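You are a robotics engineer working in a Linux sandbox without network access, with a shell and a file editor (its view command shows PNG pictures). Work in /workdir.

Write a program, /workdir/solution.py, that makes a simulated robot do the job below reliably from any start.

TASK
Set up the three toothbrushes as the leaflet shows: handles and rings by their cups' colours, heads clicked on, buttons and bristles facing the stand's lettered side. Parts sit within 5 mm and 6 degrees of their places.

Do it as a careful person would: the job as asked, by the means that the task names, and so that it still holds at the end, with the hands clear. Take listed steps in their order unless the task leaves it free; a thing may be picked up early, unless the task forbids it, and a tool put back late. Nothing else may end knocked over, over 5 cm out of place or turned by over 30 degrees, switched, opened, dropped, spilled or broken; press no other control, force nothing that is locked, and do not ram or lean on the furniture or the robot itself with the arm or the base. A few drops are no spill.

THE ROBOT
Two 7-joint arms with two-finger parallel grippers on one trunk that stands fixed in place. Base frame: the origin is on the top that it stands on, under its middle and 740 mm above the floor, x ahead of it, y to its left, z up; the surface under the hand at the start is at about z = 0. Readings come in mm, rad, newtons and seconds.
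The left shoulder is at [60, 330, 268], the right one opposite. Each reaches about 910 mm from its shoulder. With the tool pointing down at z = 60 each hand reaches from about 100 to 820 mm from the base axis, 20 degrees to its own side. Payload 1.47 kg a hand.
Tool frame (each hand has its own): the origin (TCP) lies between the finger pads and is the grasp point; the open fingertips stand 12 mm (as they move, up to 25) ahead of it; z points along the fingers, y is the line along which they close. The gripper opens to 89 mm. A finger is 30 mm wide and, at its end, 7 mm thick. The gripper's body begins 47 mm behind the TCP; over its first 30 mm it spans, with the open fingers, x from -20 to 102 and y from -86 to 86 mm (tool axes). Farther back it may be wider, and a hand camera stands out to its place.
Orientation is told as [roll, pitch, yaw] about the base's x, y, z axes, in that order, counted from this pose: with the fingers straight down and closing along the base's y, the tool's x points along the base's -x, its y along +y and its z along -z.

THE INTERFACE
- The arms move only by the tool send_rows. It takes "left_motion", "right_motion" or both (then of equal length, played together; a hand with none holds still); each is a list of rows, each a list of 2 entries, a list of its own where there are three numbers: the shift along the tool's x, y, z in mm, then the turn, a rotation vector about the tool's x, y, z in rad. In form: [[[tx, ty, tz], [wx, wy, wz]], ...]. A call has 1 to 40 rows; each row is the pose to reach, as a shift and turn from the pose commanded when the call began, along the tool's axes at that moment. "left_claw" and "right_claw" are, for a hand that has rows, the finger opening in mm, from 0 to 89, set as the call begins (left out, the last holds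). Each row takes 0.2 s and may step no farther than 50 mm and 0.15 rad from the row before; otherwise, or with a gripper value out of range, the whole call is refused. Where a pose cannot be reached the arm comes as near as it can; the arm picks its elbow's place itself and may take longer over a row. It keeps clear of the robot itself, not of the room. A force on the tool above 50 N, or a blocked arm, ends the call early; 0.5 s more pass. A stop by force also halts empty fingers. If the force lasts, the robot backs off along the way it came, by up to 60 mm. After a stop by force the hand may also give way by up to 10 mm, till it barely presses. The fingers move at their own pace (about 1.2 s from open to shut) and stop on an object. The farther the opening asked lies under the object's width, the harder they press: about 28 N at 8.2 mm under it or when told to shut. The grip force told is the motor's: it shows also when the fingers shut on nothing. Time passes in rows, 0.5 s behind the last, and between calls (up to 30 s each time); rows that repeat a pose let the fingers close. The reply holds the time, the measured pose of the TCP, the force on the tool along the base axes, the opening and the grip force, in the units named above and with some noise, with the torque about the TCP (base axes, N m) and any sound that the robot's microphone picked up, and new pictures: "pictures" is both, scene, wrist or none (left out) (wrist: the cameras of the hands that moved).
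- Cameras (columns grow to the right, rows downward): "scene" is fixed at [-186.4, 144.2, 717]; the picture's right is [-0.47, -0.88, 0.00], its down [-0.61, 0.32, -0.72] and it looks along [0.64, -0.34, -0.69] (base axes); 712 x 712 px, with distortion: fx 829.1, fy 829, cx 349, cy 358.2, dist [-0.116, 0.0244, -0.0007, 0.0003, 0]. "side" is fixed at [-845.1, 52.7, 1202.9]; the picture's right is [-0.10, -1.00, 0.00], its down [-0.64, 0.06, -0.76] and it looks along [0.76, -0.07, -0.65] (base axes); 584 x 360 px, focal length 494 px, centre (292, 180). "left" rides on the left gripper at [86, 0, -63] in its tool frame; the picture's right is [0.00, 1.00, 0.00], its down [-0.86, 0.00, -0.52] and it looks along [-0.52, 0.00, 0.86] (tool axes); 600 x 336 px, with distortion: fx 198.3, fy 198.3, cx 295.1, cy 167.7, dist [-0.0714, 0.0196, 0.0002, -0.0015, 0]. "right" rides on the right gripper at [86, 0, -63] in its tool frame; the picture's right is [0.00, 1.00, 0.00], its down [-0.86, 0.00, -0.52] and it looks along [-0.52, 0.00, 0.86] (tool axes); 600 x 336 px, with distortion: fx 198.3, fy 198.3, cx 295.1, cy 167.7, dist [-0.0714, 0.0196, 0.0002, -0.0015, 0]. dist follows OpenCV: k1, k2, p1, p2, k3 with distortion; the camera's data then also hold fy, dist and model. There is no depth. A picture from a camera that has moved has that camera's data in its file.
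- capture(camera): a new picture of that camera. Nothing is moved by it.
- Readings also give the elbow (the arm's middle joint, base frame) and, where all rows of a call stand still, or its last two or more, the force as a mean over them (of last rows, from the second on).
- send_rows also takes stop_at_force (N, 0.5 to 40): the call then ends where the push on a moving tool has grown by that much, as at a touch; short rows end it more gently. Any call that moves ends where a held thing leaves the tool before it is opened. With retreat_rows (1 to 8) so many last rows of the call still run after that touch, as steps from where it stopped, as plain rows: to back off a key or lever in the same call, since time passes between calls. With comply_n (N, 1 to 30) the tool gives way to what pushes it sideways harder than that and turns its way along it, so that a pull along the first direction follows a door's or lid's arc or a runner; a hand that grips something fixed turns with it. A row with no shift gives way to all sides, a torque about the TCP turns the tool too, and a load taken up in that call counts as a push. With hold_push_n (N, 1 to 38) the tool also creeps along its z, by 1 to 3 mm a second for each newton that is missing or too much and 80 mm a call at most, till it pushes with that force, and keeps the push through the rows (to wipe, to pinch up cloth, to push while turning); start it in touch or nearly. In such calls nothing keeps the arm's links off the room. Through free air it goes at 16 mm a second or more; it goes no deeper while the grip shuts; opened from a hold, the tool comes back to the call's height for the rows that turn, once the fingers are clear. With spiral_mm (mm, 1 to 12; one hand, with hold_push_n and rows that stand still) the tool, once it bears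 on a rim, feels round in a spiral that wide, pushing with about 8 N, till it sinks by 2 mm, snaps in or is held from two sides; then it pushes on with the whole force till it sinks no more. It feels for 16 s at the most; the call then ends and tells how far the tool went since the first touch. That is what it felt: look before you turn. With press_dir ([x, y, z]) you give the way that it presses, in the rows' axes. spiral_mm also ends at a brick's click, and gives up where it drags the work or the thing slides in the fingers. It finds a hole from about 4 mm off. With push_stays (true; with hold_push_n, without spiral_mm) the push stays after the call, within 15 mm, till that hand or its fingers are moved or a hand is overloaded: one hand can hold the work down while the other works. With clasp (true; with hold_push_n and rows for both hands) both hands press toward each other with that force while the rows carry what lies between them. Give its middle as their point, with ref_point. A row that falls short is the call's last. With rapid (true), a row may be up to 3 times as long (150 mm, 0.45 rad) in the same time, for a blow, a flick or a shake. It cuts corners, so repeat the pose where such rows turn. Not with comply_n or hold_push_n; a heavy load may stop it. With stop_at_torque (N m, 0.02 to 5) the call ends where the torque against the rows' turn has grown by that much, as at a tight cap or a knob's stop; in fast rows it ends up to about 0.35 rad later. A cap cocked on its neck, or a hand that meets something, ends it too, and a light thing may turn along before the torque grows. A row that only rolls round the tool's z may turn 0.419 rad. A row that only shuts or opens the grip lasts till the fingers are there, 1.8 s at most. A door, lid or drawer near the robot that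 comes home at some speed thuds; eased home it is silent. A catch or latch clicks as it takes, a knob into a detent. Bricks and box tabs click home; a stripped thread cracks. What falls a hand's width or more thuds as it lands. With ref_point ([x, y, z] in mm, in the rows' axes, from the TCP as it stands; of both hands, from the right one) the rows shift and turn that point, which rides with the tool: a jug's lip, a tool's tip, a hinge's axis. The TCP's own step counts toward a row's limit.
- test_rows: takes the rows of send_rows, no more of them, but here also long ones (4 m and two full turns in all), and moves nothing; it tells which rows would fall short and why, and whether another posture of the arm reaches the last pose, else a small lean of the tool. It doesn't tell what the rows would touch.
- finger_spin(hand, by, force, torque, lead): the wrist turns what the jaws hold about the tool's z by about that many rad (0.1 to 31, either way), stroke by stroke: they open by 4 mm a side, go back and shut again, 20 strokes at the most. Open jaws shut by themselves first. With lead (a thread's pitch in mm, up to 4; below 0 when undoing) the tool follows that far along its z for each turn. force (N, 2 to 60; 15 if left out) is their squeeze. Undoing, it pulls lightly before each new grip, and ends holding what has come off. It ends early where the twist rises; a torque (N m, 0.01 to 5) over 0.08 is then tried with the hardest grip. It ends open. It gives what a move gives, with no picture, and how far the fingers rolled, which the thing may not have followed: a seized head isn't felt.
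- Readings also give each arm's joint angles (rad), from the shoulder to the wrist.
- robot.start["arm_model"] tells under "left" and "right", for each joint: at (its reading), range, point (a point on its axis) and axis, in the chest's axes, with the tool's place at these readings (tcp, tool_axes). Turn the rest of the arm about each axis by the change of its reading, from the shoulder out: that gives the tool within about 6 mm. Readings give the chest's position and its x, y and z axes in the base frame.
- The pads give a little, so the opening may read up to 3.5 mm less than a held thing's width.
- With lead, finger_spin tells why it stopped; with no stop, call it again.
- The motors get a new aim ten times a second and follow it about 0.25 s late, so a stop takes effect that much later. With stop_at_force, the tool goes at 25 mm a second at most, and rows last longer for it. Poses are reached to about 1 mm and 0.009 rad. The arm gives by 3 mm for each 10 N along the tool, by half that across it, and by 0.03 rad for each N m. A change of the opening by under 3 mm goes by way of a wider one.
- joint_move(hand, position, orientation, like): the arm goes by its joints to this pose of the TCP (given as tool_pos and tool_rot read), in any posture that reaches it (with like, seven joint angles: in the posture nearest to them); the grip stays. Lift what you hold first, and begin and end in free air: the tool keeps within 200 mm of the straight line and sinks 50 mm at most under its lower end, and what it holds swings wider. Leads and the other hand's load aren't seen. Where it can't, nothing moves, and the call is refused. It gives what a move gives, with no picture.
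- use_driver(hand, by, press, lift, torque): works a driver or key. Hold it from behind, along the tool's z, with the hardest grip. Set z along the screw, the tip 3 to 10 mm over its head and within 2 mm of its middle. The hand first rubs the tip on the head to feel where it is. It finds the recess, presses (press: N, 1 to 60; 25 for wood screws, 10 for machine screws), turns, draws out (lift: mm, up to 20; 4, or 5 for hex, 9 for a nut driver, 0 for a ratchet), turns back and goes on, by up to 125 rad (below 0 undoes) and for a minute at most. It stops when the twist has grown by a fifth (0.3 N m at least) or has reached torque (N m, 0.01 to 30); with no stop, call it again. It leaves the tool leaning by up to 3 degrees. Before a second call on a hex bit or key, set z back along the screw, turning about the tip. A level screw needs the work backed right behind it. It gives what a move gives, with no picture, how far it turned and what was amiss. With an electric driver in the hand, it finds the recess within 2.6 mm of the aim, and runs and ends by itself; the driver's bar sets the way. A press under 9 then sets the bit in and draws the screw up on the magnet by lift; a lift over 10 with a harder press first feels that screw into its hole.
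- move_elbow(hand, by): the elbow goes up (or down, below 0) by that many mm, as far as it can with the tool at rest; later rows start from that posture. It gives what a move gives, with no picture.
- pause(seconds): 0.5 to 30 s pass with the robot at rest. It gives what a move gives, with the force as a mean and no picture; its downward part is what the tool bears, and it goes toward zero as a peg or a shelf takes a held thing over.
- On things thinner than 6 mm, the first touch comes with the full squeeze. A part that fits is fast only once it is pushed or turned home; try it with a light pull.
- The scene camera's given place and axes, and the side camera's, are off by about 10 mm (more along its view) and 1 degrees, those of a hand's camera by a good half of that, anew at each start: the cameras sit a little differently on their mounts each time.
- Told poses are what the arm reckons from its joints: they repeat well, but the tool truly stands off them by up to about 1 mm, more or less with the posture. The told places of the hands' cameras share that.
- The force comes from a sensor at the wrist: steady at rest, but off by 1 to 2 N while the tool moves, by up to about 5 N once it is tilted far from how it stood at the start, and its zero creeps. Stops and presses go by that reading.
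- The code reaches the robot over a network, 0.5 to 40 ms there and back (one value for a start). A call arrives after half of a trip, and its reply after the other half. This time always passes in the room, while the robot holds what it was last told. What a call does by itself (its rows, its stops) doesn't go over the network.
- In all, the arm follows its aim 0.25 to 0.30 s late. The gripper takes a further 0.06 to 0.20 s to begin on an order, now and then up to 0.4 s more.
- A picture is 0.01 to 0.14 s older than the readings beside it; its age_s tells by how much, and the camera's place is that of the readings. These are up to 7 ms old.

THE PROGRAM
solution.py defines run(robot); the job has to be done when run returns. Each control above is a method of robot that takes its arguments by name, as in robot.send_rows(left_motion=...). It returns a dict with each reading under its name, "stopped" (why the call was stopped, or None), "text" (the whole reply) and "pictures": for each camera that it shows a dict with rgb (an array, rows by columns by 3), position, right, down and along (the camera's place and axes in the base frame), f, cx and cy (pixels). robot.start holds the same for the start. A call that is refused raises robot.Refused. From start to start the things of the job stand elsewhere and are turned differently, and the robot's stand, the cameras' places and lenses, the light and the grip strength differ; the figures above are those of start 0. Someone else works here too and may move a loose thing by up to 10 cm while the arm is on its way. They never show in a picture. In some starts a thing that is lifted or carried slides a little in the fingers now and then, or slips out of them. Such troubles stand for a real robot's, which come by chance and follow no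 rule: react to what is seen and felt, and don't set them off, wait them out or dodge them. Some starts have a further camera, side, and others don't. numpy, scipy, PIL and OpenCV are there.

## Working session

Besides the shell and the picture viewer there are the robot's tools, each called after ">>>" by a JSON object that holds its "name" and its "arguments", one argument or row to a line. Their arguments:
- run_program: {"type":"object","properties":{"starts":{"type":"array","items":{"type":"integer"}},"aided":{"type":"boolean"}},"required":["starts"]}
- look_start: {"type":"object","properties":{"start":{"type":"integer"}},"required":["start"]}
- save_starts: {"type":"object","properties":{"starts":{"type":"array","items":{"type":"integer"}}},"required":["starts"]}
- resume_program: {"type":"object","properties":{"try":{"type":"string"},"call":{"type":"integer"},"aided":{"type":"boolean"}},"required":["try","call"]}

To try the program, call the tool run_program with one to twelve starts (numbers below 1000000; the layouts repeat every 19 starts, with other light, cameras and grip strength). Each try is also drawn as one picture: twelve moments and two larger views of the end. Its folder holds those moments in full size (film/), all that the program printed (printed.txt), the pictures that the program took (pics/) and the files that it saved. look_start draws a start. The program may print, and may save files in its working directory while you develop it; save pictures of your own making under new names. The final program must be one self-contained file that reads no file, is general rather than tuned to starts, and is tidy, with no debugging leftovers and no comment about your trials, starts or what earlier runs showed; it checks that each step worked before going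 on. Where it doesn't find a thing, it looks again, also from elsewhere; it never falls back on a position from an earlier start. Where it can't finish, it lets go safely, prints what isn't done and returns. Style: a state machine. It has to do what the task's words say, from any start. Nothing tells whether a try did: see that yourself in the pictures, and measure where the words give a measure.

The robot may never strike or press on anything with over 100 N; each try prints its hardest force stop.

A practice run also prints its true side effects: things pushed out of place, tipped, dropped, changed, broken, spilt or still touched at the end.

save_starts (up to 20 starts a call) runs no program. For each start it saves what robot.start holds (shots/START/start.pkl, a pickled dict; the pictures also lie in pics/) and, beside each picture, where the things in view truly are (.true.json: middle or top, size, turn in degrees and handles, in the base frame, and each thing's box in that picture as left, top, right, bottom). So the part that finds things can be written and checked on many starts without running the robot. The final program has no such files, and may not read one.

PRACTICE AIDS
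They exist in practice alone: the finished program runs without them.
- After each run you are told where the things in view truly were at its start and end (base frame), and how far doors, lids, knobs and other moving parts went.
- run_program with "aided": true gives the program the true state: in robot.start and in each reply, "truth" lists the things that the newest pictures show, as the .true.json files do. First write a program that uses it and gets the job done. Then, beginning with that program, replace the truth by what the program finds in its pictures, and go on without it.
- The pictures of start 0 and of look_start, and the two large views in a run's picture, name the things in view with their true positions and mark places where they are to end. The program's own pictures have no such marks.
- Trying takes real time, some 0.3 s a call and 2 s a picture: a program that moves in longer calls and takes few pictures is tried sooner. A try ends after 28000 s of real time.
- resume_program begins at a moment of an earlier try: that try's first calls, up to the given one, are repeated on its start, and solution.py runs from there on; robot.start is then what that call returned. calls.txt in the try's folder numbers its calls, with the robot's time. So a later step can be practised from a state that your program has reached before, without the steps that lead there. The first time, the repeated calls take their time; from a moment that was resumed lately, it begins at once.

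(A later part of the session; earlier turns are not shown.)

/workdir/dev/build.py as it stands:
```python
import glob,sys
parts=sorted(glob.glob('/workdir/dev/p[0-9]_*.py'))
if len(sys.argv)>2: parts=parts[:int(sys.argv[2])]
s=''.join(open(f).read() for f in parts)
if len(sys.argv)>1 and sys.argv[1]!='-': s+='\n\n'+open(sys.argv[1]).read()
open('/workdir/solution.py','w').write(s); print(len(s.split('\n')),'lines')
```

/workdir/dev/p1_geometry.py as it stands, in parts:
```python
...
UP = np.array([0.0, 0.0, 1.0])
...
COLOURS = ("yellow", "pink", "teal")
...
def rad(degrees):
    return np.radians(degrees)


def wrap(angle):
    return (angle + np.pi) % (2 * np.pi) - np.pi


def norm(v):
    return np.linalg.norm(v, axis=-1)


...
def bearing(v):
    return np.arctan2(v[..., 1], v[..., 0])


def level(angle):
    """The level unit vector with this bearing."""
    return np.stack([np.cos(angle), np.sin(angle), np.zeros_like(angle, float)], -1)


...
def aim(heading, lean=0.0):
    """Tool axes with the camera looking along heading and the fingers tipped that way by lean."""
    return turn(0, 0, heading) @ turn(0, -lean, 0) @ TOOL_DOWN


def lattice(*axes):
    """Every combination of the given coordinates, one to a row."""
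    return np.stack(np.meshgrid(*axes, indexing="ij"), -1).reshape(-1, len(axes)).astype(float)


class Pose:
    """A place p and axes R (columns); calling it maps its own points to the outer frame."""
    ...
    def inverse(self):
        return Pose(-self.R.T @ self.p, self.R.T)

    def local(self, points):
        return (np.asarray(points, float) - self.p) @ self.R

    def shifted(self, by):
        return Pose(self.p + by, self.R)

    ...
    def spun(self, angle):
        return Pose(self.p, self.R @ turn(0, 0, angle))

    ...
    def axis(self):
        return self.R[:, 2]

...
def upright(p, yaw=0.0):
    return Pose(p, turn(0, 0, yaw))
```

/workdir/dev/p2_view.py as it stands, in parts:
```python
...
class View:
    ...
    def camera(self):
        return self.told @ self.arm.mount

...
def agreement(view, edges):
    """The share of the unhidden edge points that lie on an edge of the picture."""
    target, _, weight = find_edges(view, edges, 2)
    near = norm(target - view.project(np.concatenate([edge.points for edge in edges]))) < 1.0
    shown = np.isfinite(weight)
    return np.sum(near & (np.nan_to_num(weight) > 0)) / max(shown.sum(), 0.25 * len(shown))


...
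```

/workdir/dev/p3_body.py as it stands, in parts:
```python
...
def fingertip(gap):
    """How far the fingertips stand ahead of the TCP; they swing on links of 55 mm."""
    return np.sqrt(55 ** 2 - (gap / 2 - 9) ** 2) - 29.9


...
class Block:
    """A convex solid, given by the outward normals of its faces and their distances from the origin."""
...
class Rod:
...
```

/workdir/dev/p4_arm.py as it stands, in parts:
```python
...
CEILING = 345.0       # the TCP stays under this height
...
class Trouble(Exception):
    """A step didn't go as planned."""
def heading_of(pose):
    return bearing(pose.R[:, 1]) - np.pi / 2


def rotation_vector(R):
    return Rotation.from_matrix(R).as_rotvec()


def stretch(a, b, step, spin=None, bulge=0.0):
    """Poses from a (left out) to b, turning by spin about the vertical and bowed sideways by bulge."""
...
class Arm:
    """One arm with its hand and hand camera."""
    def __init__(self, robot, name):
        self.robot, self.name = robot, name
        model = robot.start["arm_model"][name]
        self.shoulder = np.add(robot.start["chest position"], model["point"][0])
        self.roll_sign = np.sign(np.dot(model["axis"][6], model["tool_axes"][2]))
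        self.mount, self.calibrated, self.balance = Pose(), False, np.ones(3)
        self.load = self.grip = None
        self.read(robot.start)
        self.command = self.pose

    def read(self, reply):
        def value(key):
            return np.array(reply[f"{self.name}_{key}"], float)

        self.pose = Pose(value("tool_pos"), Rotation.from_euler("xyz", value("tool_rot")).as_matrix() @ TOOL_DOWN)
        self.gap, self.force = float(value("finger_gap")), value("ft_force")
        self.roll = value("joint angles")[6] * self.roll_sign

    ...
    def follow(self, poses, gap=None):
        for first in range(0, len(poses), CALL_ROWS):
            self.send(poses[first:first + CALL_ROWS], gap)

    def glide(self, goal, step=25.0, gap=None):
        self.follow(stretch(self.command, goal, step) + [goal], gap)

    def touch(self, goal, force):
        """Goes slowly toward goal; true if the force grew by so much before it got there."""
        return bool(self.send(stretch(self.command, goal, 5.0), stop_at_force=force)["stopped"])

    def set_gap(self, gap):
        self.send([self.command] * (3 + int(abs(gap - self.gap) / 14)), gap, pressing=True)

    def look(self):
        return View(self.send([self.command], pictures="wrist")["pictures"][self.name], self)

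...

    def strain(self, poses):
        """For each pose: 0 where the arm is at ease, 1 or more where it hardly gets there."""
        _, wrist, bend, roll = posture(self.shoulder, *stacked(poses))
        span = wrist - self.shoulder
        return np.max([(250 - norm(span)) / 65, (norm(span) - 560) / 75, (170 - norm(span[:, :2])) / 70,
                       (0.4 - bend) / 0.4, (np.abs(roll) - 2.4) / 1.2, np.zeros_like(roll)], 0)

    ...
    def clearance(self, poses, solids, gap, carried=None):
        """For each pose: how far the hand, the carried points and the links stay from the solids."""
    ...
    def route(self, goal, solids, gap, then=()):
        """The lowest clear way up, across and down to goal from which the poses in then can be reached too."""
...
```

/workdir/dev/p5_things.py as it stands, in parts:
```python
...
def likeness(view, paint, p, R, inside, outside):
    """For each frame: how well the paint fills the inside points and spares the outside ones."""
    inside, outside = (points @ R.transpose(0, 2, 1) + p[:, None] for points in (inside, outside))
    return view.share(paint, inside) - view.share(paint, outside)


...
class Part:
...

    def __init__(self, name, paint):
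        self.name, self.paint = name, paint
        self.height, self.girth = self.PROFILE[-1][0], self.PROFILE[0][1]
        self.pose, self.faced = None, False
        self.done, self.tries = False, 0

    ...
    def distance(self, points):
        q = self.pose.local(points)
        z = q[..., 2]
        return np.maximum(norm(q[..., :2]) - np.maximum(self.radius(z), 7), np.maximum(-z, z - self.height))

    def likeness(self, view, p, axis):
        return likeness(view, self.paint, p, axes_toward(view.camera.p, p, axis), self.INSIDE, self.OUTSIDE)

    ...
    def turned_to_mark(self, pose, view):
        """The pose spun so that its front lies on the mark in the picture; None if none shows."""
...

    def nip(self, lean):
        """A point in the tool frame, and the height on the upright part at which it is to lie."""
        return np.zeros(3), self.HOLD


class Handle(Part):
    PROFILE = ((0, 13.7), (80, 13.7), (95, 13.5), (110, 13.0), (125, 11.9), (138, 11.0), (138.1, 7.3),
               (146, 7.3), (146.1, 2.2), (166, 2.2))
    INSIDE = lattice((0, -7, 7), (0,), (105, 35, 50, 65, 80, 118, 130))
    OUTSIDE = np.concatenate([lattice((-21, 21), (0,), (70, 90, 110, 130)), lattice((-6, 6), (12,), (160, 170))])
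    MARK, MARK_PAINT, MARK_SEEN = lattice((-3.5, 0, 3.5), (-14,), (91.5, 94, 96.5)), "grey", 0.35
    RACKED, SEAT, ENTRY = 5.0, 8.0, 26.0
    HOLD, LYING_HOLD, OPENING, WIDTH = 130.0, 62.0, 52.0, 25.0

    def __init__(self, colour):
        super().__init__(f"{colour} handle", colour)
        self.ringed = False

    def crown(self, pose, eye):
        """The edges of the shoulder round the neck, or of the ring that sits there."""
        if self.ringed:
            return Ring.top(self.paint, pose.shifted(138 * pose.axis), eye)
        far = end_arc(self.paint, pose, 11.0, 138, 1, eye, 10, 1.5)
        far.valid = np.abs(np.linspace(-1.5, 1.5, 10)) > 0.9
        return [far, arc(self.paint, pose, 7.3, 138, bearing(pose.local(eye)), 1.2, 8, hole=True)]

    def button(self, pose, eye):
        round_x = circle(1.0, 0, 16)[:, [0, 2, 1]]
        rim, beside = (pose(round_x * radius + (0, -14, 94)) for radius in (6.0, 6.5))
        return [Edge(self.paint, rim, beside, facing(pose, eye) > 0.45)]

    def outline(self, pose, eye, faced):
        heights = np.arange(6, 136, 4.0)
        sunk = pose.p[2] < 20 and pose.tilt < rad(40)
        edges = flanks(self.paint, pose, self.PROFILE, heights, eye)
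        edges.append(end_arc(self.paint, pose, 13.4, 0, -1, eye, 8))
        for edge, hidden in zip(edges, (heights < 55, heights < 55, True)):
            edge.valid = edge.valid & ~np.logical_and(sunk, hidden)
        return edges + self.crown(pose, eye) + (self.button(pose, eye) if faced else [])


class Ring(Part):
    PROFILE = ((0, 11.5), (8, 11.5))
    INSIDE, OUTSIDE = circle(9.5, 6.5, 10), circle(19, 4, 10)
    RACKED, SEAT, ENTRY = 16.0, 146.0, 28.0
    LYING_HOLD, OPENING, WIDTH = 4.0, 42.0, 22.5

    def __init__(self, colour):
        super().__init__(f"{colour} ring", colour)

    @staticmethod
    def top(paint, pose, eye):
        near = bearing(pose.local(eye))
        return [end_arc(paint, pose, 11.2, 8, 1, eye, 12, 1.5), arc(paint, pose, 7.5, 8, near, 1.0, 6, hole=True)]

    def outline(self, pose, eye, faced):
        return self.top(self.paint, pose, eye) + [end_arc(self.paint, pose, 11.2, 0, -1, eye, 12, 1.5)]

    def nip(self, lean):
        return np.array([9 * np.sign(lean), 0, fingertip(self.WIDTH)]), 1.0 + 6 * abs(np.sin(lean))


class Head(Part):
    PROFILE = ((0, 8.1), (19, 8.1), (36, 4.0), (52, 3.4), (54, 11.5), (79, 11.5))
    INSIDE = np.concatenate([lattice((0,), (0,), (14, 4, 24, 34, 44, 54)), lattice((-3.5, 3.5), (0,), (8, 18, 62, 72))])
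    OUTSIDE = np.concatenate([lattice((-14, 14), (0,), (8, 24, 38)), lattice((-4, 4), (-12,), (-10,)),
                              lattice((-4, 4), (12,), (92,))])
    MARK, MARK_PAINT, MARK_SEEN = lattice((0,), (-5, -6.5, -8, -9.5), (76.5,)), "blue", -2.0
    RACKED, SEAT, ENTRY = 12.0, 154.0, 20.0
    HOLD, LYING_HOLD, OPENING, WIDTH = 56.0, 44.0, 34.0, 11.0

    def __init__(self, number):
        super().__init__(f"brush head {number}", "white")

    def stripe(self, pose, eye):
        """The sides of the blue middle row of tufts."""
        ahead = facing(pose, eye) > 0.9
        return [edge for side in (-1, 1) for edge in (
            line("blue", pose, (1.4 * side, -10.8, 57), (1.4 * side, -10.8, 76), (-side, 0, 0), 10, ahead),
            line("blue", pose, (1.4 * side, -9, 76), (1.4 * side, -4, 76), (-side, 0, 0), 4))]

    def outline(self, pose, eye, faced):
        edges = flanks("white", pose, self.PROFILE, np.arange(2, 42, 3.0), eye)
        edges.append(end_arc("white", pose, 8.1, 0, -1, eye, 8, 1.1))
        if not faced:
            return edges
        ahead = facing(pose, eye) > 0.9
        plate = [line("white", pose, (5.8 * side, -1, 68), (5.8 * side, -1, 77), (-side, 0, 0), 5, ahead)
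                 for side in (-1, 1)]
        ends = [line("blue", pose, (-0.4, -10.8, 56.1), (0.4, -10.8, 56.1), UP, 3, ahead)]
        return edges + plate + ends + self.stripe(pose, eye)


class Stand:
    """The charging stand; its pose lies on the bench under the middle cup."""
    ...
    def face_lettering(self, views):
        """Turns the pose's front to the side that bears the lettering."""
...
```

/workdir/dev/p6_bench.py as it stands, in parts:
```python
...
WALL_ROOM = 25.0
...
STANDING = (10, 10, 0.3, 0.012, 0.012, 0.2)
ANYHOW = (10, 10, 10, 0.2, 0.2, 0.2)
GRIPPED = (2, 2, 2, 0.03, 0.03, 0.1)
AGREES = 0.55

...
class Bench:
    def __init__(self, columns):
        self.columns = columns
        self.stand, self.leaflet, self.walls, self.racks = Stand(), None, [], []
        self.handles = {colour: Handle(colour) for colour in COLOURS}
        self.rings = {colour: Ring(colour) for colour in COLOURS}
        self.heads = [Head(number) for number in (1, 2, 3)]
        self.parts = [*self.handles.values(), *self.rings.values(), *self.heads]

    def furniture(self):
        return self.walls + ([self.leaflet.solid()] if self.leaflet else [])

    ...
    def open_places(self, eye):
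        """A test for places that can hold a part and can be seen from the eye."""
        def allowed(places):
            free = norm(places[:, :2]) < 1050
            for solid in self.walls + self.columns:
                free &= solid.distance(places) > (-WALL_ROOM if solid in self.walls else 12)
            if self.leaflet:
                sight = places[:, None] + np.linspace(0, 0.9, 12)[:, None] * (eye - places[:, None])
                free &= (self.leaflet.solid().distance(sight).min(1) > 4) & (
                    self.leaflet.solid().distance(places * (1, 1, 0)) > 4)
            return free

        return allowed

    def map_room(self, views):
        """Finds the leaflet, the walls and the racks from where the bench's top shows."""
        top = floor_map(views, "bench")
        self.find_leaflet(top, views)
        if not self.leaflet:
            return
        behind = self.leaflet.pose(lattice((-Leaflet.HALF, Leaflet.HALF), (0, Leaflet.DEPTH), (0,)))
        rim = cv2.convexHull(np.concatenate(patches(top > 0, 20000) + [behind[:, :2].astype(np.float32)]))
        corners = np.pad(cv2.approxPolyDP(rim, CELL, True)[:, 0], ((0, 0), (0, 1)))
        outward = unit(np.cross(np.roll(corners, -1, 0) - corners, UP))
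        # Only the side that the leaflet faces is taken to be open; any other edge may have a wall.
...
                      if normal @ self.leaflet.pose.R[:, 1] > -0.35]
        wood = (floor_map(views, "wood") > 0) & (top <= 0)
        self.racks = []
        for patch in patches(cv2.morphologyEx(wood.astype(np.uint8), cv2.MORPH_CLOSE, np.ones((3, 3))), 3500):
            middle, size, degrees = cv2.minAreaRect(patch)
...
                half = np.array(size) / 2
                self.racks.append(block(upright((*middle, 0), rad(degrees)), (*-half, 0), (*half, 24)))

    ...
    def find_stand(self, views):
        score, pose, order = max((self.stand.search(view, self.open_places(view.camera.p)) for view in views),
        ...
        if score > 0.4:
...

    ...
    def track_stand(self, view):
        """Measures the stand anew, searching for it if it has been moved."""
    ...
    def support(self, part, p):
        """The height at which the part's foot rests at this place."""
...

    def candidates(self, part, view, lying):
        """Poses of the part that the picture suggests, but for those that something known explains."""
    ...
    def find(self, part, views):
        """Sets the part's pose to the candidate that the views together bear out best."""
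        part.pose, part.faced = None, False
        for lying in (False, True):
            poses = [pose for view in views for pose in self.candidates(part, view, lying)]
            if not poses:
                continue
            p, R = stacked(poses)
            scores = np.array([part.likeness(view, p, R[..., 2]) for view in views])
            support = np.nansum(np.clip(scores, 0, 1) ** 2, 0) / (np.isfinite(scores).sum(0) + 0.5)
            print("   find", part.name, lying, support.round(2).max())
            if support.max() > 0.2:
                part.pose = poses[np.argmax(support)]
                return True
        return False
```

```bash
cd /workdir; python3 - <<'EOF'
s=open('dev/p6_bench.py').read()
s=s.replace('''            print("   find", part.name, lying, support.round(2).max())
''','')
s=s.replace('''        self.stand, self.leaflet, self.walls, self.racks = Stand(), None, [], []
''','''        self.stand, self.leaflet, self.top, self.walls, self.racks = Stand(), None, None, [], []
''')
s=s.replace('''        self.heads = [Head(number) for number in (1, 2, 3)]
        self.parts = [*self.handles.values(), *self.rings.values(), *self.heads]
''','''        self.heads = {colour: Head(colour) for colour in COLOURS}
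        self.parts = [*self.handles.values(), *self.rings.values(), *self.heads.values()]
''')
s=s.replace('''            free = norm(places[:, :2]) < 1050
            for solid in self.walls + self.columns:
                free &= solid.distance(places) > (-WALL_ROOM if solid in self.walls else 12)
            if self.leaflet:
                sight = places[:, None] + np.linspace(0, 0.9, 12)[:, None] * (eye - places[:, None])
                free &= (self.leaflet.solid().distance(sight).min(1) > 4) & (
                    self.leaflet.solid().distance(places * (1, 1, 0)) > 4)
            return free
''','''            free = (self.top.distance(places) < -10) & (leaflet.distance(places * (1, 1, 0)) > 4)
            for column in self.columns:
                free &= column.distance(places) > 8
            for share in np.linspace(0, 0.9, 12):
                free[free] = leaflet.distance(places[free] + share * (eye - places[free])) > 4
            return free
''').replace('''        """A test for places that can hold a part and can be seen from the eye."""
''','''        """A test for places that can hold a part and can be seen from the eye."""
        leaflet = self.leaflet.solid()

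''')
s=s.replace('''        # Only the side that the leaflet faces is taken to be open; any other edge may have a wall.
        self.walls = [Block([-normal], [WALL_ROOM - normal @ corner]) for normal, corner in zip(outward, corners)
''','''        self.top = Block(outward, np.sum(outward * corners, 1))
        # Only the side that the leaflet faces is taken to be open; any other edge may have a wall.
        self.walls = [Block([-normal], [WALL_ROOM - offset]) for normal, offset in zip(outward, self.top.offsets)
''').replace('''            if cv2.pointPolygonTest(rim, middle, True) > 20:''','''            if self.top.distance(np.array([*middle, 0])) < -20:''')
s=s.replace('''                part.pose = poses[np.argmax(support)]
                return True
        return False
''','''                pose = poses[np.argmax(support)]
                part.pose = pose if lying else upright(pose.p, bearing(pose.p) - np.pi / 2)
                return True
        return False

    def sight(self, part, view):
        """Measures a loose part in a near view, searching the view if it isn't where it was."""
        def guesses():
            yield part.pose, part.faced
            for lying in (False, True):
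                yield from ((pose, False) for pose in self.candidates(part, view, lying))

        for guess, faced in guesses():
            standing = guess.tilt < rad(40)
            pose, agrees = measure(part, guess, [view], STANDING if standing else LYING, False)
            if agrees < AGREES or part.likeness(view, pose.p[None], pose.axis[None])[0] < 0.35:
                continue
            part.pose, part.faced = pose, faced and norm(pose.p - guess.p) < 8
            if standing:
                self.face(part, view)
            return True
        return False

    @staticmethod
    def face(part, view):
        """Measures which way an upright part faces, if its front shows."""
        guess = part.turned_to_mark(part.pose, view) if part.MARK is not None else None
        if guess:
            pose, _ = measure(part, guess, [view], STANDING, True)
            if agreement(view, part.front(pose, view.camera.p)) > AGREES:
                part.pose, part.faced = pose, True
                return True
        return False

    def seat(self, part):
        """The pose that the part has in the finished toothbrush."""
        cup = self.stand.cup(part.colour)
        if isinstance(part, Handle):
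            return cup.shifted(Handle.SEAT * UP)
        return upright(self.handles[part.colour].pose((0, 0, part.SEAT - Handle.SEAT)), cup.yaw)
''')
s=s.replace('ANYHOW = (10, 10, 10, 0.2, 0.2, 0.2)','LYING = (6, 6, 6, 0.1, 0.1, 0.01)')
open('dev/p6_bench.py','w').write(s)

s=open('dev/p5_things.py').read()
s=s.replace('''    def __init__(self, name, paint):
        self.name, self.paint = name, paint
''','''    def __init__(self, name, colour, paint):
        self.name, self.colour, self.paint = name, colour, paint
''').replace('f"{colour} handle", colour)','f"{colour} handle", colour, colour)').replace('f"{colour} ring", colour)','f"{colour} ring", colour, colour)')
s=s.replace('''    def __init__(self, number):
        super().__init__(f"brush head {number}", "white")''','''    def __init__(self, colour):
        super().__init__(f"head for the {colour} handle", colour, "white")''')
s=s.replace('def button(self, pose, eye):\n','def front(self, pose, eye):\n        """The rim of the button."""\n').replace('self.button(','self.front(').replace('def stripe(','def front(').replace('self.stripe(','self.front(')
s=s.replace('''    def nip(self, lean):
        """A point in the tool frame, and the height on the upright part at which it is to lie."""
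        return np.zeros(3), self.HOLD
''','''    def nip(self, lean):
        """A point in the tool frame, and the height on the upright part at which it is to lie."""
        return np.zeros(3), self.HOLD

    def grasp(self, offset, lean):
        """The tool's pose on the part, turned by offset from facing its front (lying: from facing its top)."""
        if self.lying:
            R = aim(bearing(self.pose.axis) + offset, lean)
            corner = self.pose((0, 0, self.LYING_HOLD)) - 12 * UP
            corner[2] = max(corner[2], 1.5)
            return Pose(corner - R @ (15 * np.sign(lean), 0, fingertip(self.WIDTH)), R)
        R = aim(self.pose.yaw + np.pi / 2 + offset, lean)
        point, height = self.nip(lean)
        return Pose(self.pose((0, 0, height)) - R @ point, R)

    def grasps(self):
        """Offset, lean and cost of each way to hold the part."""
        if self.lying:
            return [(rad(offset), rad(lean), cost) for offset, lean, cost in
                    ((0, -45, 0.0), (0, -35, 0.1), (0, -55, 0.1), (0, -25, 0.3), (0, -65, 0.3), (180, 20, 0.5))]
        return [(rad(offset), rad(lean), cost + abs(lean) / 60)
                for offset, cost in self.OFFSETS for lean in (0, -12, 12, -24, 24, -36, 36)]
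''')
s=s.replace('''    HOLD, LYING_HOLD, OPENING, WIDTH = 130.0, 62.0, 52.0, 25.0
''','''    HOLD, LYING_HOLD, OPENING, WIDTH = 130.0, 62.0, 52.0, 25.0
    OFFSETS = [(offset, (offset / 70) ** 2) for offset in (0, -20, 20, -40, 40)] + [(-90, 1.2), (90, 1.2), (180, 1.2)]
''').replace('''    LYING_HOLD, OPENING, WIDTH = 4.0, 42.0, 22.5
''','''    LYING_HOLD, OPENING, WIDTH = 4.0, 42.0, 22.5
    OFFSETS = [(offset, 0.0) for offset in range(0, 360, 20)]
''').replace('''    HOLD, LYING_HOLD, OPENING, WIDTH = 56.0, 44.0, 34.0, 11.0
''','''    HOLD, LYING_HOLD, OPENING, WIDTH = 56.0, 44.0, 34.0, 11.0
    OFFSETS = [(0, 0.0), (180, 1.2)]
''')
open('dev/p5_things.py','w').write(s)
EOF
cat > dev/p7_job.py <<'EOF'


# ----------------------------------------------------------------------------
# The job
# ----------------------------------------------------------------------------

HIGH = 335.0          # TCP height for looking round and for parking
OPEN = 89.0
HOVER = 65.0          # from a grasp up to where the hand looks at the part
LIFT = 45.0
ABOVE_SEAT = 14.0     # from where a part enters its seat up to where the hand looks at both
MOST_TRIES, MOST_TROUBLES = 7, 25


class State(Enum):
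    SURVEY = auto()
    CALIBRATE = auto()
    CHOOSE = auto()
    SEARCH = auto()
    PICK = auto()
    PLACE = auto()
    INSPECT = auto()
    RECOVER = auto()
    FINISH = auto()
    END = auto()


def apart(a, b):
    """The distance between two poses, and the angle between them."""
    return norm(a.p - b.p), norm(rotation_vector(a.R.T @ b.R))


class Job:
    """Sets up the toothbrushes. Each state is the method of its name, which returns the next state."""

    def __init__(self, robot):
        self.robot = robot
        self.arms = [Arm(robot, "left"), Arm(robot, "right")]
        self.arm = self.arms[0]
        mast = Rod((-30, 0, 0), (-60, 0, 600), 55)
        self.fixtures = [mast] + [Rod(picture["position"], np.subtract(picture["position"], 60 * np.array(picture["along"])), 50)
                                  for name, picture in robot.start["pictures"].items() if name in ("scene", "side")]
        self.bench = Bench([arm.column() for arm in self.arms] + [mast])
        self.views = []
        self.part = None
        self.setting_down = False
        self.troubles = 0

    def run(self):
        state = State.SURVEY
        while state is not State.END:
            try:
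                state = getattr(self, state.name.lower())()
            except Trouble as trouble:
                print(f"{state.name.lower()}{f' ({self.part.name})' if self.part else ''}: {trouble}")
                self.troubles += 1
                state = State.RECOVER if self.troubles < MOST_TROUBLES else State.FINISH

    # Getting about

    def other(self, arm):
        return self.arms[arm is self.arms[0]]

    def solids(self, arm, but=(), parked=False):
        """All that the arm keeps clear of; with parked, the other arm counts as out of the way."""
        other = self.other(arm)
        pose = self.parking(other)[0] if parked else other.pose
        return self.bench.solids(but) + self.fixtures + other.solids(pose)

    def travel(self, arm, goal, gap=None, then=()):
        """Moves to goal if there is a clear way."""
        poses = arm.route(goal, self.solids(arm), gap or arm.gap, then)
        if poses:
            arm.follow(poses, gap)
        return bool(poses)

    def parking(self, arm):
        """Poses for an idle arm, the farthest out of the way first."""
        side = np.sign(arm.shoulder[1])
        poses = [arm.easy_pose((*(arm.shoulder + radius * level(side * rad(swing_out)))[:2], HIGH), roll)
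                 for swing_out in range(80, -41, -15) for radius in (340, 280, 230) for roll in (2.0, -2.0)]
        clear = arm.clearance(poses, self.bench.furniture() + self.fixtures, OPEN) > 25
        return [pose for pose, fits in zip(poses, clear) if fits] + [arm.pose]

    def park(self, arm):
        poses = self.parking(arm)
        if min(norm(arm.pose.p - pose.p) for pose in poses[:2]) > 20:
            any(self.travel(arm, pose) for pose in poses[:-1:3])

    def use(self, arm):
        self.park(self.other(arm))
        self.arm = arm

    def look_round(self, arm, place, heights):
        """Views in three directions from above the place."""
        views = []
        for roll in np.copysign(1, arm.roll) * np.array([2.0, 0.0, -2.0]):
            if any(self.travel(arm, arm.easy_pose((*place[:2], z), roll), OPEN) for z in heights):
                views.append(arm.look())
        return views

    # States

    def survey(self):
        for _ in range(2):
            for arm in self.arms:
                self.views += self.look_round(arm, arm.pose.p, [HIGH])
            self.bench.map_room(self.views)
            if self.bench.leaflet and self.bench.find_stand(self.views):
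                return State.CALIBRATE
        raise Trouble("the leaflet and the stand aren't both in sight")

    def calibrate(self):
        for arm in self.arms:
            if not arm.calibrated:
                self.use(arm)
                views = self.look_round(arm, self.bench.stand.pose.p, (215, 255, 295, HIGH))
                if len(views) < 2 or not self.bench.calibrate(arm, views):
                    self.bench.find_stand(views[-1:] or self.views)
                    raise Trouble(f"the {arm.name} camera's views of the stand don't agree")
                self.views += views
                self.bench.stand.face_lettering(views)
        self.bench.map_room(self.views)
        for part in self.bench.parts:
            self.bench.find(part, self.views)
        return State.CHOOSE

    def choose(self):
        """The next part in the leaflet's order: all handles, all rings, all heads."""
        given_up = set()
        for part in self.bench.parts:
            if part.done or part.colour in given_up:
                continue
            if part.tries >= MOST_TRIES:
                given_up.add(part.colour)
                continue
            self.part = part
            part.tries += 1
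            return State.PICK if part.pose else State.SEARCH
        return State.FINISH

    def search(self):
        """Looks for the part from above where the hand is, then from above other places of the bench."""
        spots = lattice((250, 480), (0, -300, 300, -560, 560), (0,))
        for spot in [self.arm.pose.p, *spots[self.bench.top.distance(spots) < -100]]:
            self.use(self.arm if spot is self.arm.pose.p else min(self.arms, key=lambda arm: abs(norm(spot - arm.shoulder) - 480)))
            views = self.look_round(self.arm, spot, (290, HIGH))
            if views and self.bench.find(self.part, views):
                return State.PICK
        self.part.tries += 2
        raise Trouble("not found")

    def targets(self, part):
        """The poses that the part may be brought to."""
        spins = rad(np.arange(0, 360, 20))
        if not self.setting_down:
            seat = self.bench.seat(part)
            return [seat.spun(spin) for spin in spins] if isinstance(part, Ring) else [seat]
        spots = lattice(np.arange(150, 650, 50), np.arange(-450, 451, 50), (4,))
        room = np.min([-self.bench.top.distance(spots)] + [solid.distance(spots) for solid in
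                      self.bench.solids([part])[1:] + self.bench.columns], 0)
        order = np.argsort(norm(spots - (320, 0, 0)) - 4 * np.minimum(room, 130))
        return [upright(spot * (1, 1, 0), spin) for spot in spots[order[:4]] for spin in spins[::2]]

    def costs(self, arm, poses, solids, gap):
        """How awkward each tool pose is; inf for those out of reach or too near to something."""
        strain, room = arm.strain(poses), arm.clearance(poses, solids, gap)
        return np.where((strain < 1.05) & (room > 2), strain ** 2 + np.maximum(15 - room, 0) / 15, np.inf)

    def placings(self, arm, part, grip, solids):
        """Cost and tool pose for each target of the part when it is held so, the best first."""
        poses = [target @ grip.inverse() for target in self.targets(part)]
        costs = self.costs(arm, poses, solids, part.OPENING)
        costs += [abs(wrap(heading_of(pose) - self.bench.stand.pose.yaw - np.pi / 2)) / 10 for pose in poses]
        return [(costs[k], poses[k]) for k in np.argsort(costs) if np.isfinite(costs[k])]

    def holds(self, part):
        """Arm, offset and lean of the grasps from which the part can be put in place, the best first."""
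        grasps = part.grasps()
        poses = [part.grasp(offset, lean) for offset, lean, _ in grasps]
        options = []
        for arm in self.arms:
            solids = self.solids(arm, [part, self.bench.handles[part.colour]], parked=True)
            costs = self.costs(arm, poses, self.solids(arm, [part], parked=True), part.OPENING)
            costs += [cost + 0.15 * (arm is not self.arm) for _, _, cost in grasps]
            for k in np.argsort(costs)[:12]:
                placings = np.isfinite(costs[k]) and self.placings(arm, part, poses[k].inverse() @ part.pose, solids)
                if placings:
                    options.append((costs[k] + placings[0][0], arm, *grasps[k][:2]))
        return [option[1:] for option in sorted(options, key=lambda option: option[0])]

    def hover_over(self, part):
        """Brings a hand above the part; returns the offset and lean of its grasp."""
        for arm, offset, lean in self.holds(part):
            self.use(arm)
            grasp = part.grasp(offset, lean)
            if self.travel(arm, grasp.shifted(HOVER * UP), part.OPENING, [grasp]):
                return offset, lean
        raise Trouble("no hand can get at it")

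    def pick(self):
        part = self.part
        for _ in range(6):
            self.setting_down = part.lying
            hold = self.hover_over(part)
            arm, expected = self.arm, part.grasp(*hold)
            if not self.bench.sight(part, arm.look()):
                part.pose = None
                return State.SEARCH
            if part.MARK is not None and not part.lying and not part.faced:
                part.pose = upright(part.pose.p, heading_of(arm.pose) + rad(25))
                continue
            if isinstance(part, Ring) and not part.lying:
                part.pose = upright(part.pose.p, heading_of(expected) - np.pi / 2 - hold[0])
            grasp = part.grasp(*hold)
            shift, angle = apart(grasp, expected)
            if shift < 10 and angle < rad(12) and part.lying == self.setting_down:
                break
        else:
            raise Trouble("it can't be measured")
        arm.glide(grasp.shifted(HOVER * UP), 10)
        if arm.touch(grasp, 5) and arm.pose.p[2] > grasp.p[2] + 3:
            raise Trouble("the fingers met something on the way down")
        arm.set_gap(0)
        if not 4 < arm.gap < 2 * part.girth + 4:
            raise Trouble("the fingers didn't close on it")
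        arm.take(part)
        arm.glide(arm.command.shifted(LIFT * UP), 12)
        return State.PLACE

    def check_grip(self, view):
        """Measures how the part sits in the fingers."""
        arm, part = self.arm, self.part
        guess = view.tool @ arm.grip
        pivot = guess.local(view.tool.p)[2]
        for spread in (GRIPPED, SLIPPED):
            pose, agrees = measure(part, guess, [view], spread, part.faced, pivot)
            if agrees > AGREES:
                arm.grip = view.tool.inverse() @ pose
                return True
        return False

    def track_seat(self, view):
        """Measures the stand, and the handle that a ring or a head goes on."""
        bench = self.bench
        if not bench.track_stand(view):
            raise Trouble("the stand isn't in sight")
        if not isinstance(self.part, Handle):
            handle = bench.handles[self.part.colour]
            pose, agrees = measure(handle, handle.pose, [view], IN_CUP, True)
            if agrees < AGREES:
                raise Trouble("its handle isn't in the cup")
            handle.pose = pose

    def place(self):
        arm, part = self.arm, self.part
        rise = (ABOVE_SEAT + (0 if self.setting_down else part.ENTRY)) * UP
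        for _ in range(5):
            solids = self.solids(arm, [self.bench.handles[part.colour]])
            goal = next((pose for _, pose in self.placings(arm, part, arm.grip, solids)[:6]
                         if self.travel(arm, pose.shifted(rise), then=[pose])), None)
            if goal is None:
                raise Trouble("there is no way to its place")
            view, expected = arm.look(), goal @ arm.grip
            self.check_grip(view)
            if not self.setting_down:
                self.track_seat(view)
            target = min(self.targets(part), key=lambda target: np.dot(apart(target, expected), (1, 100)))
            shift, angle = apart(target @ arm.grip.inverse(), goal)
            if shift > 10 or angle > rad(10):
                continue
            goal = target @ arm.grip.inverse()
            arm.glide(goal.shifted(rise), 8)
            if self.push_home(goal):
                arm.release(target)
                return State.INSPECT
            arm.glide(goal.shifted(rise), 8)
        raise Trouble("it doesn't go into its place")

    def push_home(self, goal):
        """Lowers the part till it bears, and clicks a head on; true if it went all the way."""
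        arm = self.arm
        clicks = isinstance(self.part, Head) and not self.setting_down
        if not clicks:
            arm.touch(goal.shifted(-6 * UP), 4)
            return arm.pose.p[2] < goal.p[2] + 3
        arm.touch(goal.shifted(6 * UP), 7)
        if arm.pose.p[2] > goal.p[2] + 12:
            return False
        for depth in (8, 13):
            reply = arm.send(stretch(arm.command, goal.shifted(-depth * UP), 1.5), pressing=True, stop_at_force=26)
            if "snap" in reply["text"]:
                return True
        return False

    def inspect(self):
        arm, part, bench = self.arm, self.part, self.bench
        arm.glide(arm.command.shifted(HOVER * UP), 15)
        view = arm.look()
        if self.setting_down:
            part.faced = False
            return State.CHOOSE
        if isinstance(part, Handle):
            bench.stand.filled.add(part.colour)
        if isinstance(part, Ring):
            bench.handles[part.colour].ringed = True
        bench.track_stand(view)
        part.done = True
        handle = bench.handles[part.colour]
        handle.pose, a = measure(handle, handle.pose, [view], IN_CUP, True)
        print("   handle", round(a, 2), round(agreement(view, handle.crown(handle.pose, view.camera.p)), 2), np.degrees(wrap(handle.pose.yaw - bench.stand.pose.yaw)).round(1))
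        if isinstance(part, Head):
            part.pose, a = measure(part, bench.seat(part), [view], ON_SHAFT, True)
            print("   head", round(a, 2), np.degrees(wrap(part.pose.yaw - bench.stand.pose.yaw)).round(1))
        return State.CHOOSE

    def recover(self):
        arm = self.arm
        if arm.load and arm.gap > 4:
            self.setting_down = True
            return State.PLACE
        if arm.load:
            arm.load = None
            self.robot.pause(seconds=3)
        else:
            arm.set_gap(max(arm.gap, 45))
        arm.glide(Pose((*arm.pose.p[:2], min(arm.pose.p[2] + HOVER, CEILING)), arm.command.R), 15)
        if not self.bench.stand.pose:
            return State.SURVEY
        return State.CHOOSE if all(arm.calibrated for arm in self.arms) else State.CALIBRATE

    def finish(self):
        try:
            self.park(self.arm)
        except Trouble as trouble:
            print(f"finish: {trouble}")
        missing = [part.name for part in self.bench.parts if not part.done]
        print(f"Not done: {', '.join(missing)}." if missing else "The three toothbrushes are set up.")
        return State.END


def run(robot):
    Job(robot).run()
EOF
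python3 - <<'EOF'
s=open('/workdir/dev/p6_bench.py').read()
s=s.replace('''GRIPPED = (2, 2, 2, 0.03, 0.03, 0.1)
''','''IN_CUP = (0.7, 0.7, 0.3, 0.02, 0.02, 0.1)
ON_SHAFT = (1, 1, 1, 0.01, 0.01, 0.1)
GRIPPED = (1, 1, 0.7, 0.02, 0.02, 0.05)
SLIPPED = (6, 6, 6, 0.15, 0.15, 0.15)
''')
open('/workdir/dev/p6_bench.py','w').write(s)
s=open('/workdir/dev/p4_arm.py').read()
s=s.replace('''    def look(self):
''','''    def take(self, part):
        """Notes that the fingers have closed on the part, which centres it between them."""
        self.load, self.grip, part.pose = part, self.pose.inverse() @ part.pose, None
        self.grip.p[1] -= self.grip((0, 0, self.grip.local((0, 0, 15))[2]))[1]

    def release(self, pose):
        part, self.load = self.load, None
        part.pose = pose
        self.glide(Pose((*self.command.p[:2], self.pose.p[2]), self.command.R))
        self.set_gap(part.OPENING)

    def look(self):
''')
s=s.replace('''    def strain(self, poses):
''','''    def easy_pose(self, p, roll):
        """The tool pointing down at p, with the last joint at this angle."""
        return Pose(p, aim(bearing(p - self.shoulder) + np.pi - roll))

    def strain(self, poses):
''')
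open('/workdir/dev/p4_arm.py','w').write(s)
EOF
cat > dev/shim.py <<'EOF'
# ---- development instrumentation (never in the final file) ----
import pickle, time, copy
np.set_printoptions(precision=1,suppress=True,linewidth=200)
LOG=[]; G={'truth':None,'t0':time.time(),'n':0,'sim':0}
_send=Arm.send
def send(self,poses,gap=None,pressing=False,**o):
    rb=self.robot
    if not hasattr(rb,'_sr'):
        rb._sr=rb.send_rows
        def sr(**k):
            r=rb._sr(**k); G['sim']=r['time']; G['rep']=r
            if r.get('truth') and r.get('pictures'): G['truth']=r['truth']
            x=[l[:120] for l in r['text'].split('\n') if l.startswith('heard') or 'out of reach' in l or ('stopped' in l and 'as was asked' not in l)]
            if x: print('      !',r['time'],*x)
            return r
        rb.send_rows=sr
    return _send(self,poses,gap,pressing,**o)
Arm.send=send
_look=Arm.look
def look(self):
    v=_look(self); J=G['job']; b=J.bench; G['n']+=1; v.k=len(LOG)
    LOG.append(dict(arm=self.name,tool=(v.tool.p,v.tool.R),gap=v.gap,mount=(self.mount.p,self.mount.R),cal=self.calibrated,truth=G['truth'],time=G['sim'],
        part=J.part.name if J.part else None,state=G.get('state'),grip=(self.grip.p,self.grip.R) if self.load else None,
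        parts={p.name:(p.pose.p,p.pose.R) for p in b.parts if p.pose},stand=(b.stand.pose.p,b.stand.pose.R,b.stand.order) if b.stand.pose else None))
    return v
Arm.look=look
def terr(part,pose):
    if not G['truth'] or pose is None: return ''
    kind=type(part).__name__.lower()
    c=pose((0,-1.45 if kind=='head' else 0,part.height/2))
    T=[t for t in G['truth'] if kind in t['name'] and (kind=='head' or part.colour in t['name'])]
    if not T: return '(not in truth)'
    t=min(T,key=lambda t:norm(c-t['centre']))
    return f"err {c-t['centre']}"+(f" yaw {np.degrees(wrap(pose.yaw-rad(t['yaw']))):.1f}" if kind!='ring' else '')+f" tilt {np.degrees(pose.tilt):.1f}/{t['tilt']}"
_measure=measure
def measure(part,guess,views,spread,faced,pivot=0.0):
    p,a=_measure(part,guess,views,spread,faced,pivot)
    nm=[k for k,v in globals().items() if v is spread][0]
    print(f"    #{views[-1].k} {part.name[:16]} {nm}{'+' if faced else ''} a={a:.2f} d={p.p-guess.p} {terr(part,p)}")
    return p,a
def wrapstate(n):
    f=getattr(Job,n)
    def g(self):
        G['state']=n; print(f"[{G['sim']:.0f}s/{time.time()-G['t0']:.0f}] {n} {self.part.name if self.part and n!='choose' else ''}") if n!='choose' else None
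        r=f(self)
        if n=='calibrate':
            for a in self.arms: print('    mount',a.name,a.mount.p,np.degrees(rotation_vector(a.mount.R)).round(2))
            s=self.bench.stand; print('    stand',s.pose((0,-6,0)),np.degrees(s.pose.yaw).round(1),s.order)
            print('    parts',*[(p.pose.p.round().astype(int).tolist() if p.pose else None) for p in self.bench.parts])
        return r
    setattr(Job,n,g)
for _s in State:
    if _s is not State.END: wrapstate(_s.name.lower())
_ho=Job.hover_over
def ho(self,part):
    r=_ho(self,part); print('    hover',self.arm.name,np.degrees(r),'roll',round(self.arm.roll,2)); return r
Job.hover_over=ho
_ph=Job.push_home
def ph(self,goal):
    r=_ph(self,goal); print('    push',r,self.arm.pose.p-goal.p,'F',self.arm.force,'gap',self.arm.gap); return r
Job.push_home=ph
_re=Arm.reaches
def re_(self,poses):
    r=_re(self,poses)
    if not r: print('    unreachable',self.name,poses[-1].p,np.degrees(heading_of(poses[-1])).round())
    return r
Arm.reaches=re_
def run(robot):
    J=G['job']=Job(robot)
    try: J.run()
    finally:
        pickle.dump(LOG,open('log.pkl','wb')); print('.'*1500); print('pictures',G['n'],'troubles',J.troubles,'done',sum(p.done for p in J.bench.parts))
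EOF
python3 dev/build.py dev/shim.py
```

```text
1508 lines
```

>>> {"name": "run_program", "arguments": {
  "starts": [0],
  "aided": true
}}

```text
start 0: the program ran to its end; ended at 120 s after 200 calls; force stops 0; side effects: none; picture: runs/015_start0/film.png
truly, at the start (base frame, mm): charging stand middle [430.0, -117.0, 17.0], turned -99.0 degrees; pink toothbrush handle middle [269.0, 78.0, 88.0], turned -15.0 degrees; pink ring middle [511.0, -245.0, 4.0], turned -56.0 degrees; yellow toothbrush handle middle [318.0, 28.0, 88.0], turned -70.0 degrees; yellow ring middle [228.0, -176.0, 4.0], turned -40.0 degrees; teal toothbrush handle middle [219.0, 127.0, 88.0], turned -35.0 degrees; teal ring middle [257.0, -235.0, 4.0], turned -79.0 degrees; brush head middle [592.0, -248.0, 52.0], turned -65.0 degrees; brush head middle [636.0, -291.0, 52.0], turned -30.0 degrees; brush head middle [678.0, -334.0, 52.0], turned -10.0 degrees; leaflet middle [642.0, 26.0, 133.0], turned -45.0 degrees
truly, at the end (base frame, mm): charging stand middle [430.0, -117.0, 17.0], turned -99.0 degrees; pink toothbrush handle middle [269.0, 78.0, 88.0], turned -15.0 degrees; pink ring middle [511.0, -245.0, 4.0], turned -56.0 degrees; yellow toothbrush handle middle [318.0, 28.0, 88.0], turned -70.0 degrees; yellow ring middle [228.0, -176.0, 4.0], turned -40.0 degrees; teal toothbrush handle middle [219.0, 127.0, 88.0], turned -35.0 degrees; teal ring middle [257.0, -235.0, 4.0], turned -79.0 degrees; brush head middle [592.0, -248.0, 52.0], turned -65.0 degrees; brush head middle [636.0, -291.0, 52.0], turned -30.0 degrees; brush head middle [678.0, -334.0, 52.0], turned -10.0 degrees; leaflet middle [642.0, 26.0, 133.0], turned -45.0 degrees
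alibrate: the right camera's views of the stand don't agree
[113s/231] recover 
[116s/232] calibrate 
    unreachable right [ 437.8 -111.5  335. ] -265.0
    unreachable right [ 437.8 -111.5  335. ] -265.0
    unreachable right [ 437.8 -111.5  335. ] -265.0
    unreachable right [ 437.8 -111.5  335. ] -150.0
    unreachable right [ 437.8 -111.5  335. ] -35.0
calibrate: the right camera's views of the stand don't agree
[116s/238] recover 
[119s/241] calibrate 
    unreachable right [ 437.8 -111.5  335. ] -265.0
    unreachable right [ 437.8 -111.5  335. ] -265.0
    unreachable right [ 437.8 -111.5  335. ] -265.0
    unreachable right [ 437.8 -111.5  335. ] -150.0
    unreachable right [ 437.8 -111.5  335. ] -35.0
calibrate: the right camera's views of the stand don't agree
[119s/247] finish 
Not done: yellow handle, pink handle, teal handle, yellow ring, pink ring, teal ring, head for the yellow handle, head for the pink handle, head for the teal handle.
.......................................................................................................................................................................................................................................................................................................................................................................................................................................................................................................................................................................................................................................................................................................................................................................................................................................................................................................................................................................................................................................................................................................................................................................................................................................................................................................................................................................................................................................................................................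.....................................................................
pictures 9 troubles 25 done 0
```

```bash
cd /workdir; grep -v '^\.\.\.\.' runs/015_start0/printed.txt | head -150
```

```text
[0s/0] survey 
[25s/32] calibrate 
    unreachable right [ 435.8 -118.4  335. ] -265.0
    unreachable right [ 435.8 -118.4  335. ] -265.0
calibrate: the right camera's views of the stand don't agree
[47s/57] recover 
[51s/59] calibrate 
    unreachable right [ 437.8 -111.5  335. ] -265.0
    unreachable right [ 437.8 -111.5  335. ] -265.0
    unreachable right [ 437.8 -111.5  335. ] -265.0
    unreachable right [ 437.8 -111.5  335. ] -150.0
    unreachable right [ 437.8 -111.5  335. ] -35.0
calibrate: the right camera's views of the stand don't agree
[51s/65] recover 
[54s/67] calibrate 
    unreachable right [ 437.8 -111.5  335. ] -265.0
    unreachable right [ 437.8 -111.5  335. ] -265.0
    unreachable right [ 437.8 -111.5  335. ] -265.0
    unreachable right [ 437.8 -111.5  335. ] -150.0
    unreachable right [ 437.8 -111.5  335. ] -35.0
calibrate: the right camera's views of the stand don't agree
[54s/73] recover 
[56s/75] calibrate 
    unreachable right [ 437.8 -111.5  335. ] -265.0
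    unreachable right [ 437.8 -111.5  335. ] -265.0
    unreachable right [ 437.8 -111.5  335. ] -265.0
    unreachable right [ 437.8 -111.5  335. ] -150.0
    unreachable right [ 437.8 -111.5  335. ] -35.0
calibrate: the right camera's views of the stand don't agree
[56s/80] recover 
[60s/83] calibrate 
    unreachable right [ 437.8 -111.5  335. ] -265.0
    unreachable right [ 437.8 -111.5  335. ] -265.0
    unreachable right [ 437.8 -111.5  335. ] -265.0
    unreachable right [ 437.8 -111.5  335. ] -150.0
    unreachable right [ 437.8 -111.5  335. ] -35.0
calibrate: the right camera's views of the stand don't agree
[60s/89] recover 
[62s/91] calibrate 
    unreachable right [ 437.8 -111.5  335. ] -265.0
    unreachable right [ 437.8 -111.5  335. ] -265.0
    unreachable right [ 437.8 -111.5  335. ] -265.0
    unreachable right [ 437.8 -111.5  335. ] -150.0
    unreachable right [ 437.8 -111.5  335. ] -35.0
calibrate: the right camera's views of the stand don't agree
[62s/97] recover 
[65s/99] calibrate 
    unreachable right [ 437.8 -111.5  335. ] -265.0
    unreachable right [ 437.8 -111.5  335. ] -265.0
    unreachable right [ 437.8 -111.5  335. ] -265.0
    unreachable right [ 437.8 -111.5  335. ] -150.0
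    unreachable right [ 437.8 -111.5  335. ] -35.0
calibrate: the right camera's views of the stand don't agree
[65s/105] recover 
[68s/106] calibrate 
    unreachable right [ 437.8 -111.5  335. ] -265.0
    unreachable right [ 437.8 -111.5  335. ] -265.0
    unreachable right [ 437.8 -111.5  335. ] -265.0
    unreachable right [ 437.8 -111.5  335. ] -150.0
    unreachable right [ 437.8 -111.5  335. ] -35.0
calibrate: the right camera's views of the stand don't agree
[68s/112] recover 
[71s/115] calibrate 
    unreachable right [ 437.8 -111.5  335. ] -265.0
    unreachable right [ 437.8 -111.5  335. ] -265.0
    unreachable right [ 437.8 -111.5  335. ] -265.0
    unreachable right [ 437.8 -111.5  335. ] -150.0
    unreachable right [ 437.8 -111.5  335. ] -35.0
calibrate: the right camera's views of the stand don't agree
[71s/121] recover 
[74s/122] calibrate 
    unreachable right [ 437.8 -111.5  335. ] -265.0
    unreachable right [ 437.8 -111.5  335. ] -265.0
    unreachable right [ 437.8 -111.5  335. ] -265.0
    unreachable right [ 437.8 -111.5  335. ] -150.0
    unreachable right [ 437.8 -111.5  335. ] -35.0
calibrate: the right camera's views of the stand don't agree
[74s/128] recover 
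[77s/131] calibrate 
    unreachable right [ 437.8 -111.5  335. ] -265.0
    unreachable right [ 437.8 -111.5  335. ] -265.0
    unreachable right [ 437.8 -111.5  335. ] -265.0
    unreachable right [ 437.8 -111.5  335. ] -150.0
    unreachable right [ 437.8 -111.5  335. ] -35.0
calibrate: the right camera's views of the stand don't agree
[77s/136] recover 
[80s/138] calibrate 
    unreachable right [ 437.8 -111.5  335. ] -265.0
    unreachable right [ 437.8 -111.5  335. ] -265.0
    unreachable right [ 437.8 -111.5  335. ] -265.0
    unreachable right [ 437.8 -111.5  335. ] -150.0
    unreachable right [ 437.8 -111.5  335. ] -35.0
calibrate: the right camera's views of the stand don't agree
[80s/143] recover 
[83s/146] calibrate 
    unreachable right [ 437.8 -111.5  335. ] -265.0
    unreachable right [ 437.8 -111.5  335. ] -265.0
    unreachable right [ 437.8 -111.5  335. ] -265.0
    unreachable right [ 437.8 -111.5  335. ] -150.0
    unreachable right [ 437.8 -111.5  335. ] -35.0
calibrate: the right camera's views of the stand don't agree
[83s/152] recover 
[86s/154] calibrate 
    unreachable right [ 437.8 -111.5  335. ] -265.0
    unreachable right [ 437.8 -111.5  335. ] -265.0
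    unreachable right [ 437.8 -111.5  335. ] -265.0
    unreachable right [ 437.8 -111.5  335. ] -150.0
    unreachable right [ 437.8 -111.5  335. ] -35.0
calibrate: the right camera's views of the stand don't agree
[86s/159] recover 
[89s/162] calibrate 
    unreachable right [ 437.8 -111.5  335. ] -265.0
    unreachable right [ 437.8 -111.5  335. ] -265.0
    unreachable right [ 437.8 -111.5  335. ] -265.0
    unreachable right [ 437.8 -111.5  335. ] -150.0
    unreachable right [ 437.8 -111.5  335. ] -35.0
calibrate: the right camera's views of the stand don't agree
[89s/168] recover 
[92s/169] calibrate 
    unreachable right [ 437.8 -111.5  335. ] -265.0
    unreachable right [ 437.8 -111.5  335. ] -265.0
    unreachable right [ 437.8 -111.5  335. ] -265.0
    unreachable right [ 437.8 -111.5  335. ] -150.0
    unreachable right [ 437.8 -111.5  335. ] -35.0
calibrate: the right camera's views of the stand don't agree
[92s/175] recover 
[95s/178] calibrate 
    unreachable right [ 437.8 -111.5  335. ] -265.0
    unreachable right [ 437.8 -111.5  335. ] -265.0
    unreachable right [ 437.8 -111.5  335. ] -265.0
    unreachable right [ 437.8 -111.5  335. ] -150.0
    unreachable right [ 437.8 -111.5  335. ] -35.0
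calibrate: the right camera's views of the stand don't agree
[95s/184] recover 
[98s/185] calibrate 
    unreachable right [ 437.8 -111.5  335. ] -265.0
    unreachable right [ 437.8 -111.5  335. ] -265.0
    unreachable right [ 437.8 -111.5  335. ] -265.0
    unreachable right [ 437.8 -111.5  335. ] -150.0
    unreachable right [ 437.8 -111.5  335. ] -35.0
calibrate: the right camera's views of the stand don't agree
[98s/191] recover 
[101s/193] calibrate 
    unreachable right [ 437.8 -111.5  335. ] -265.0
    unreachable right [ 437.8 -111.5  335. ] -265.0
    unreachable right [ 437.8 -111.5  335. ] -265.0
    unreachable right [ 437.8 -111.5  335. ] -150.0
    unreachable right [ 437.8 -111.5  335. ] -35.0
calibrate: the right camera's views of the stand don't agree
[101s/199] recover 
```

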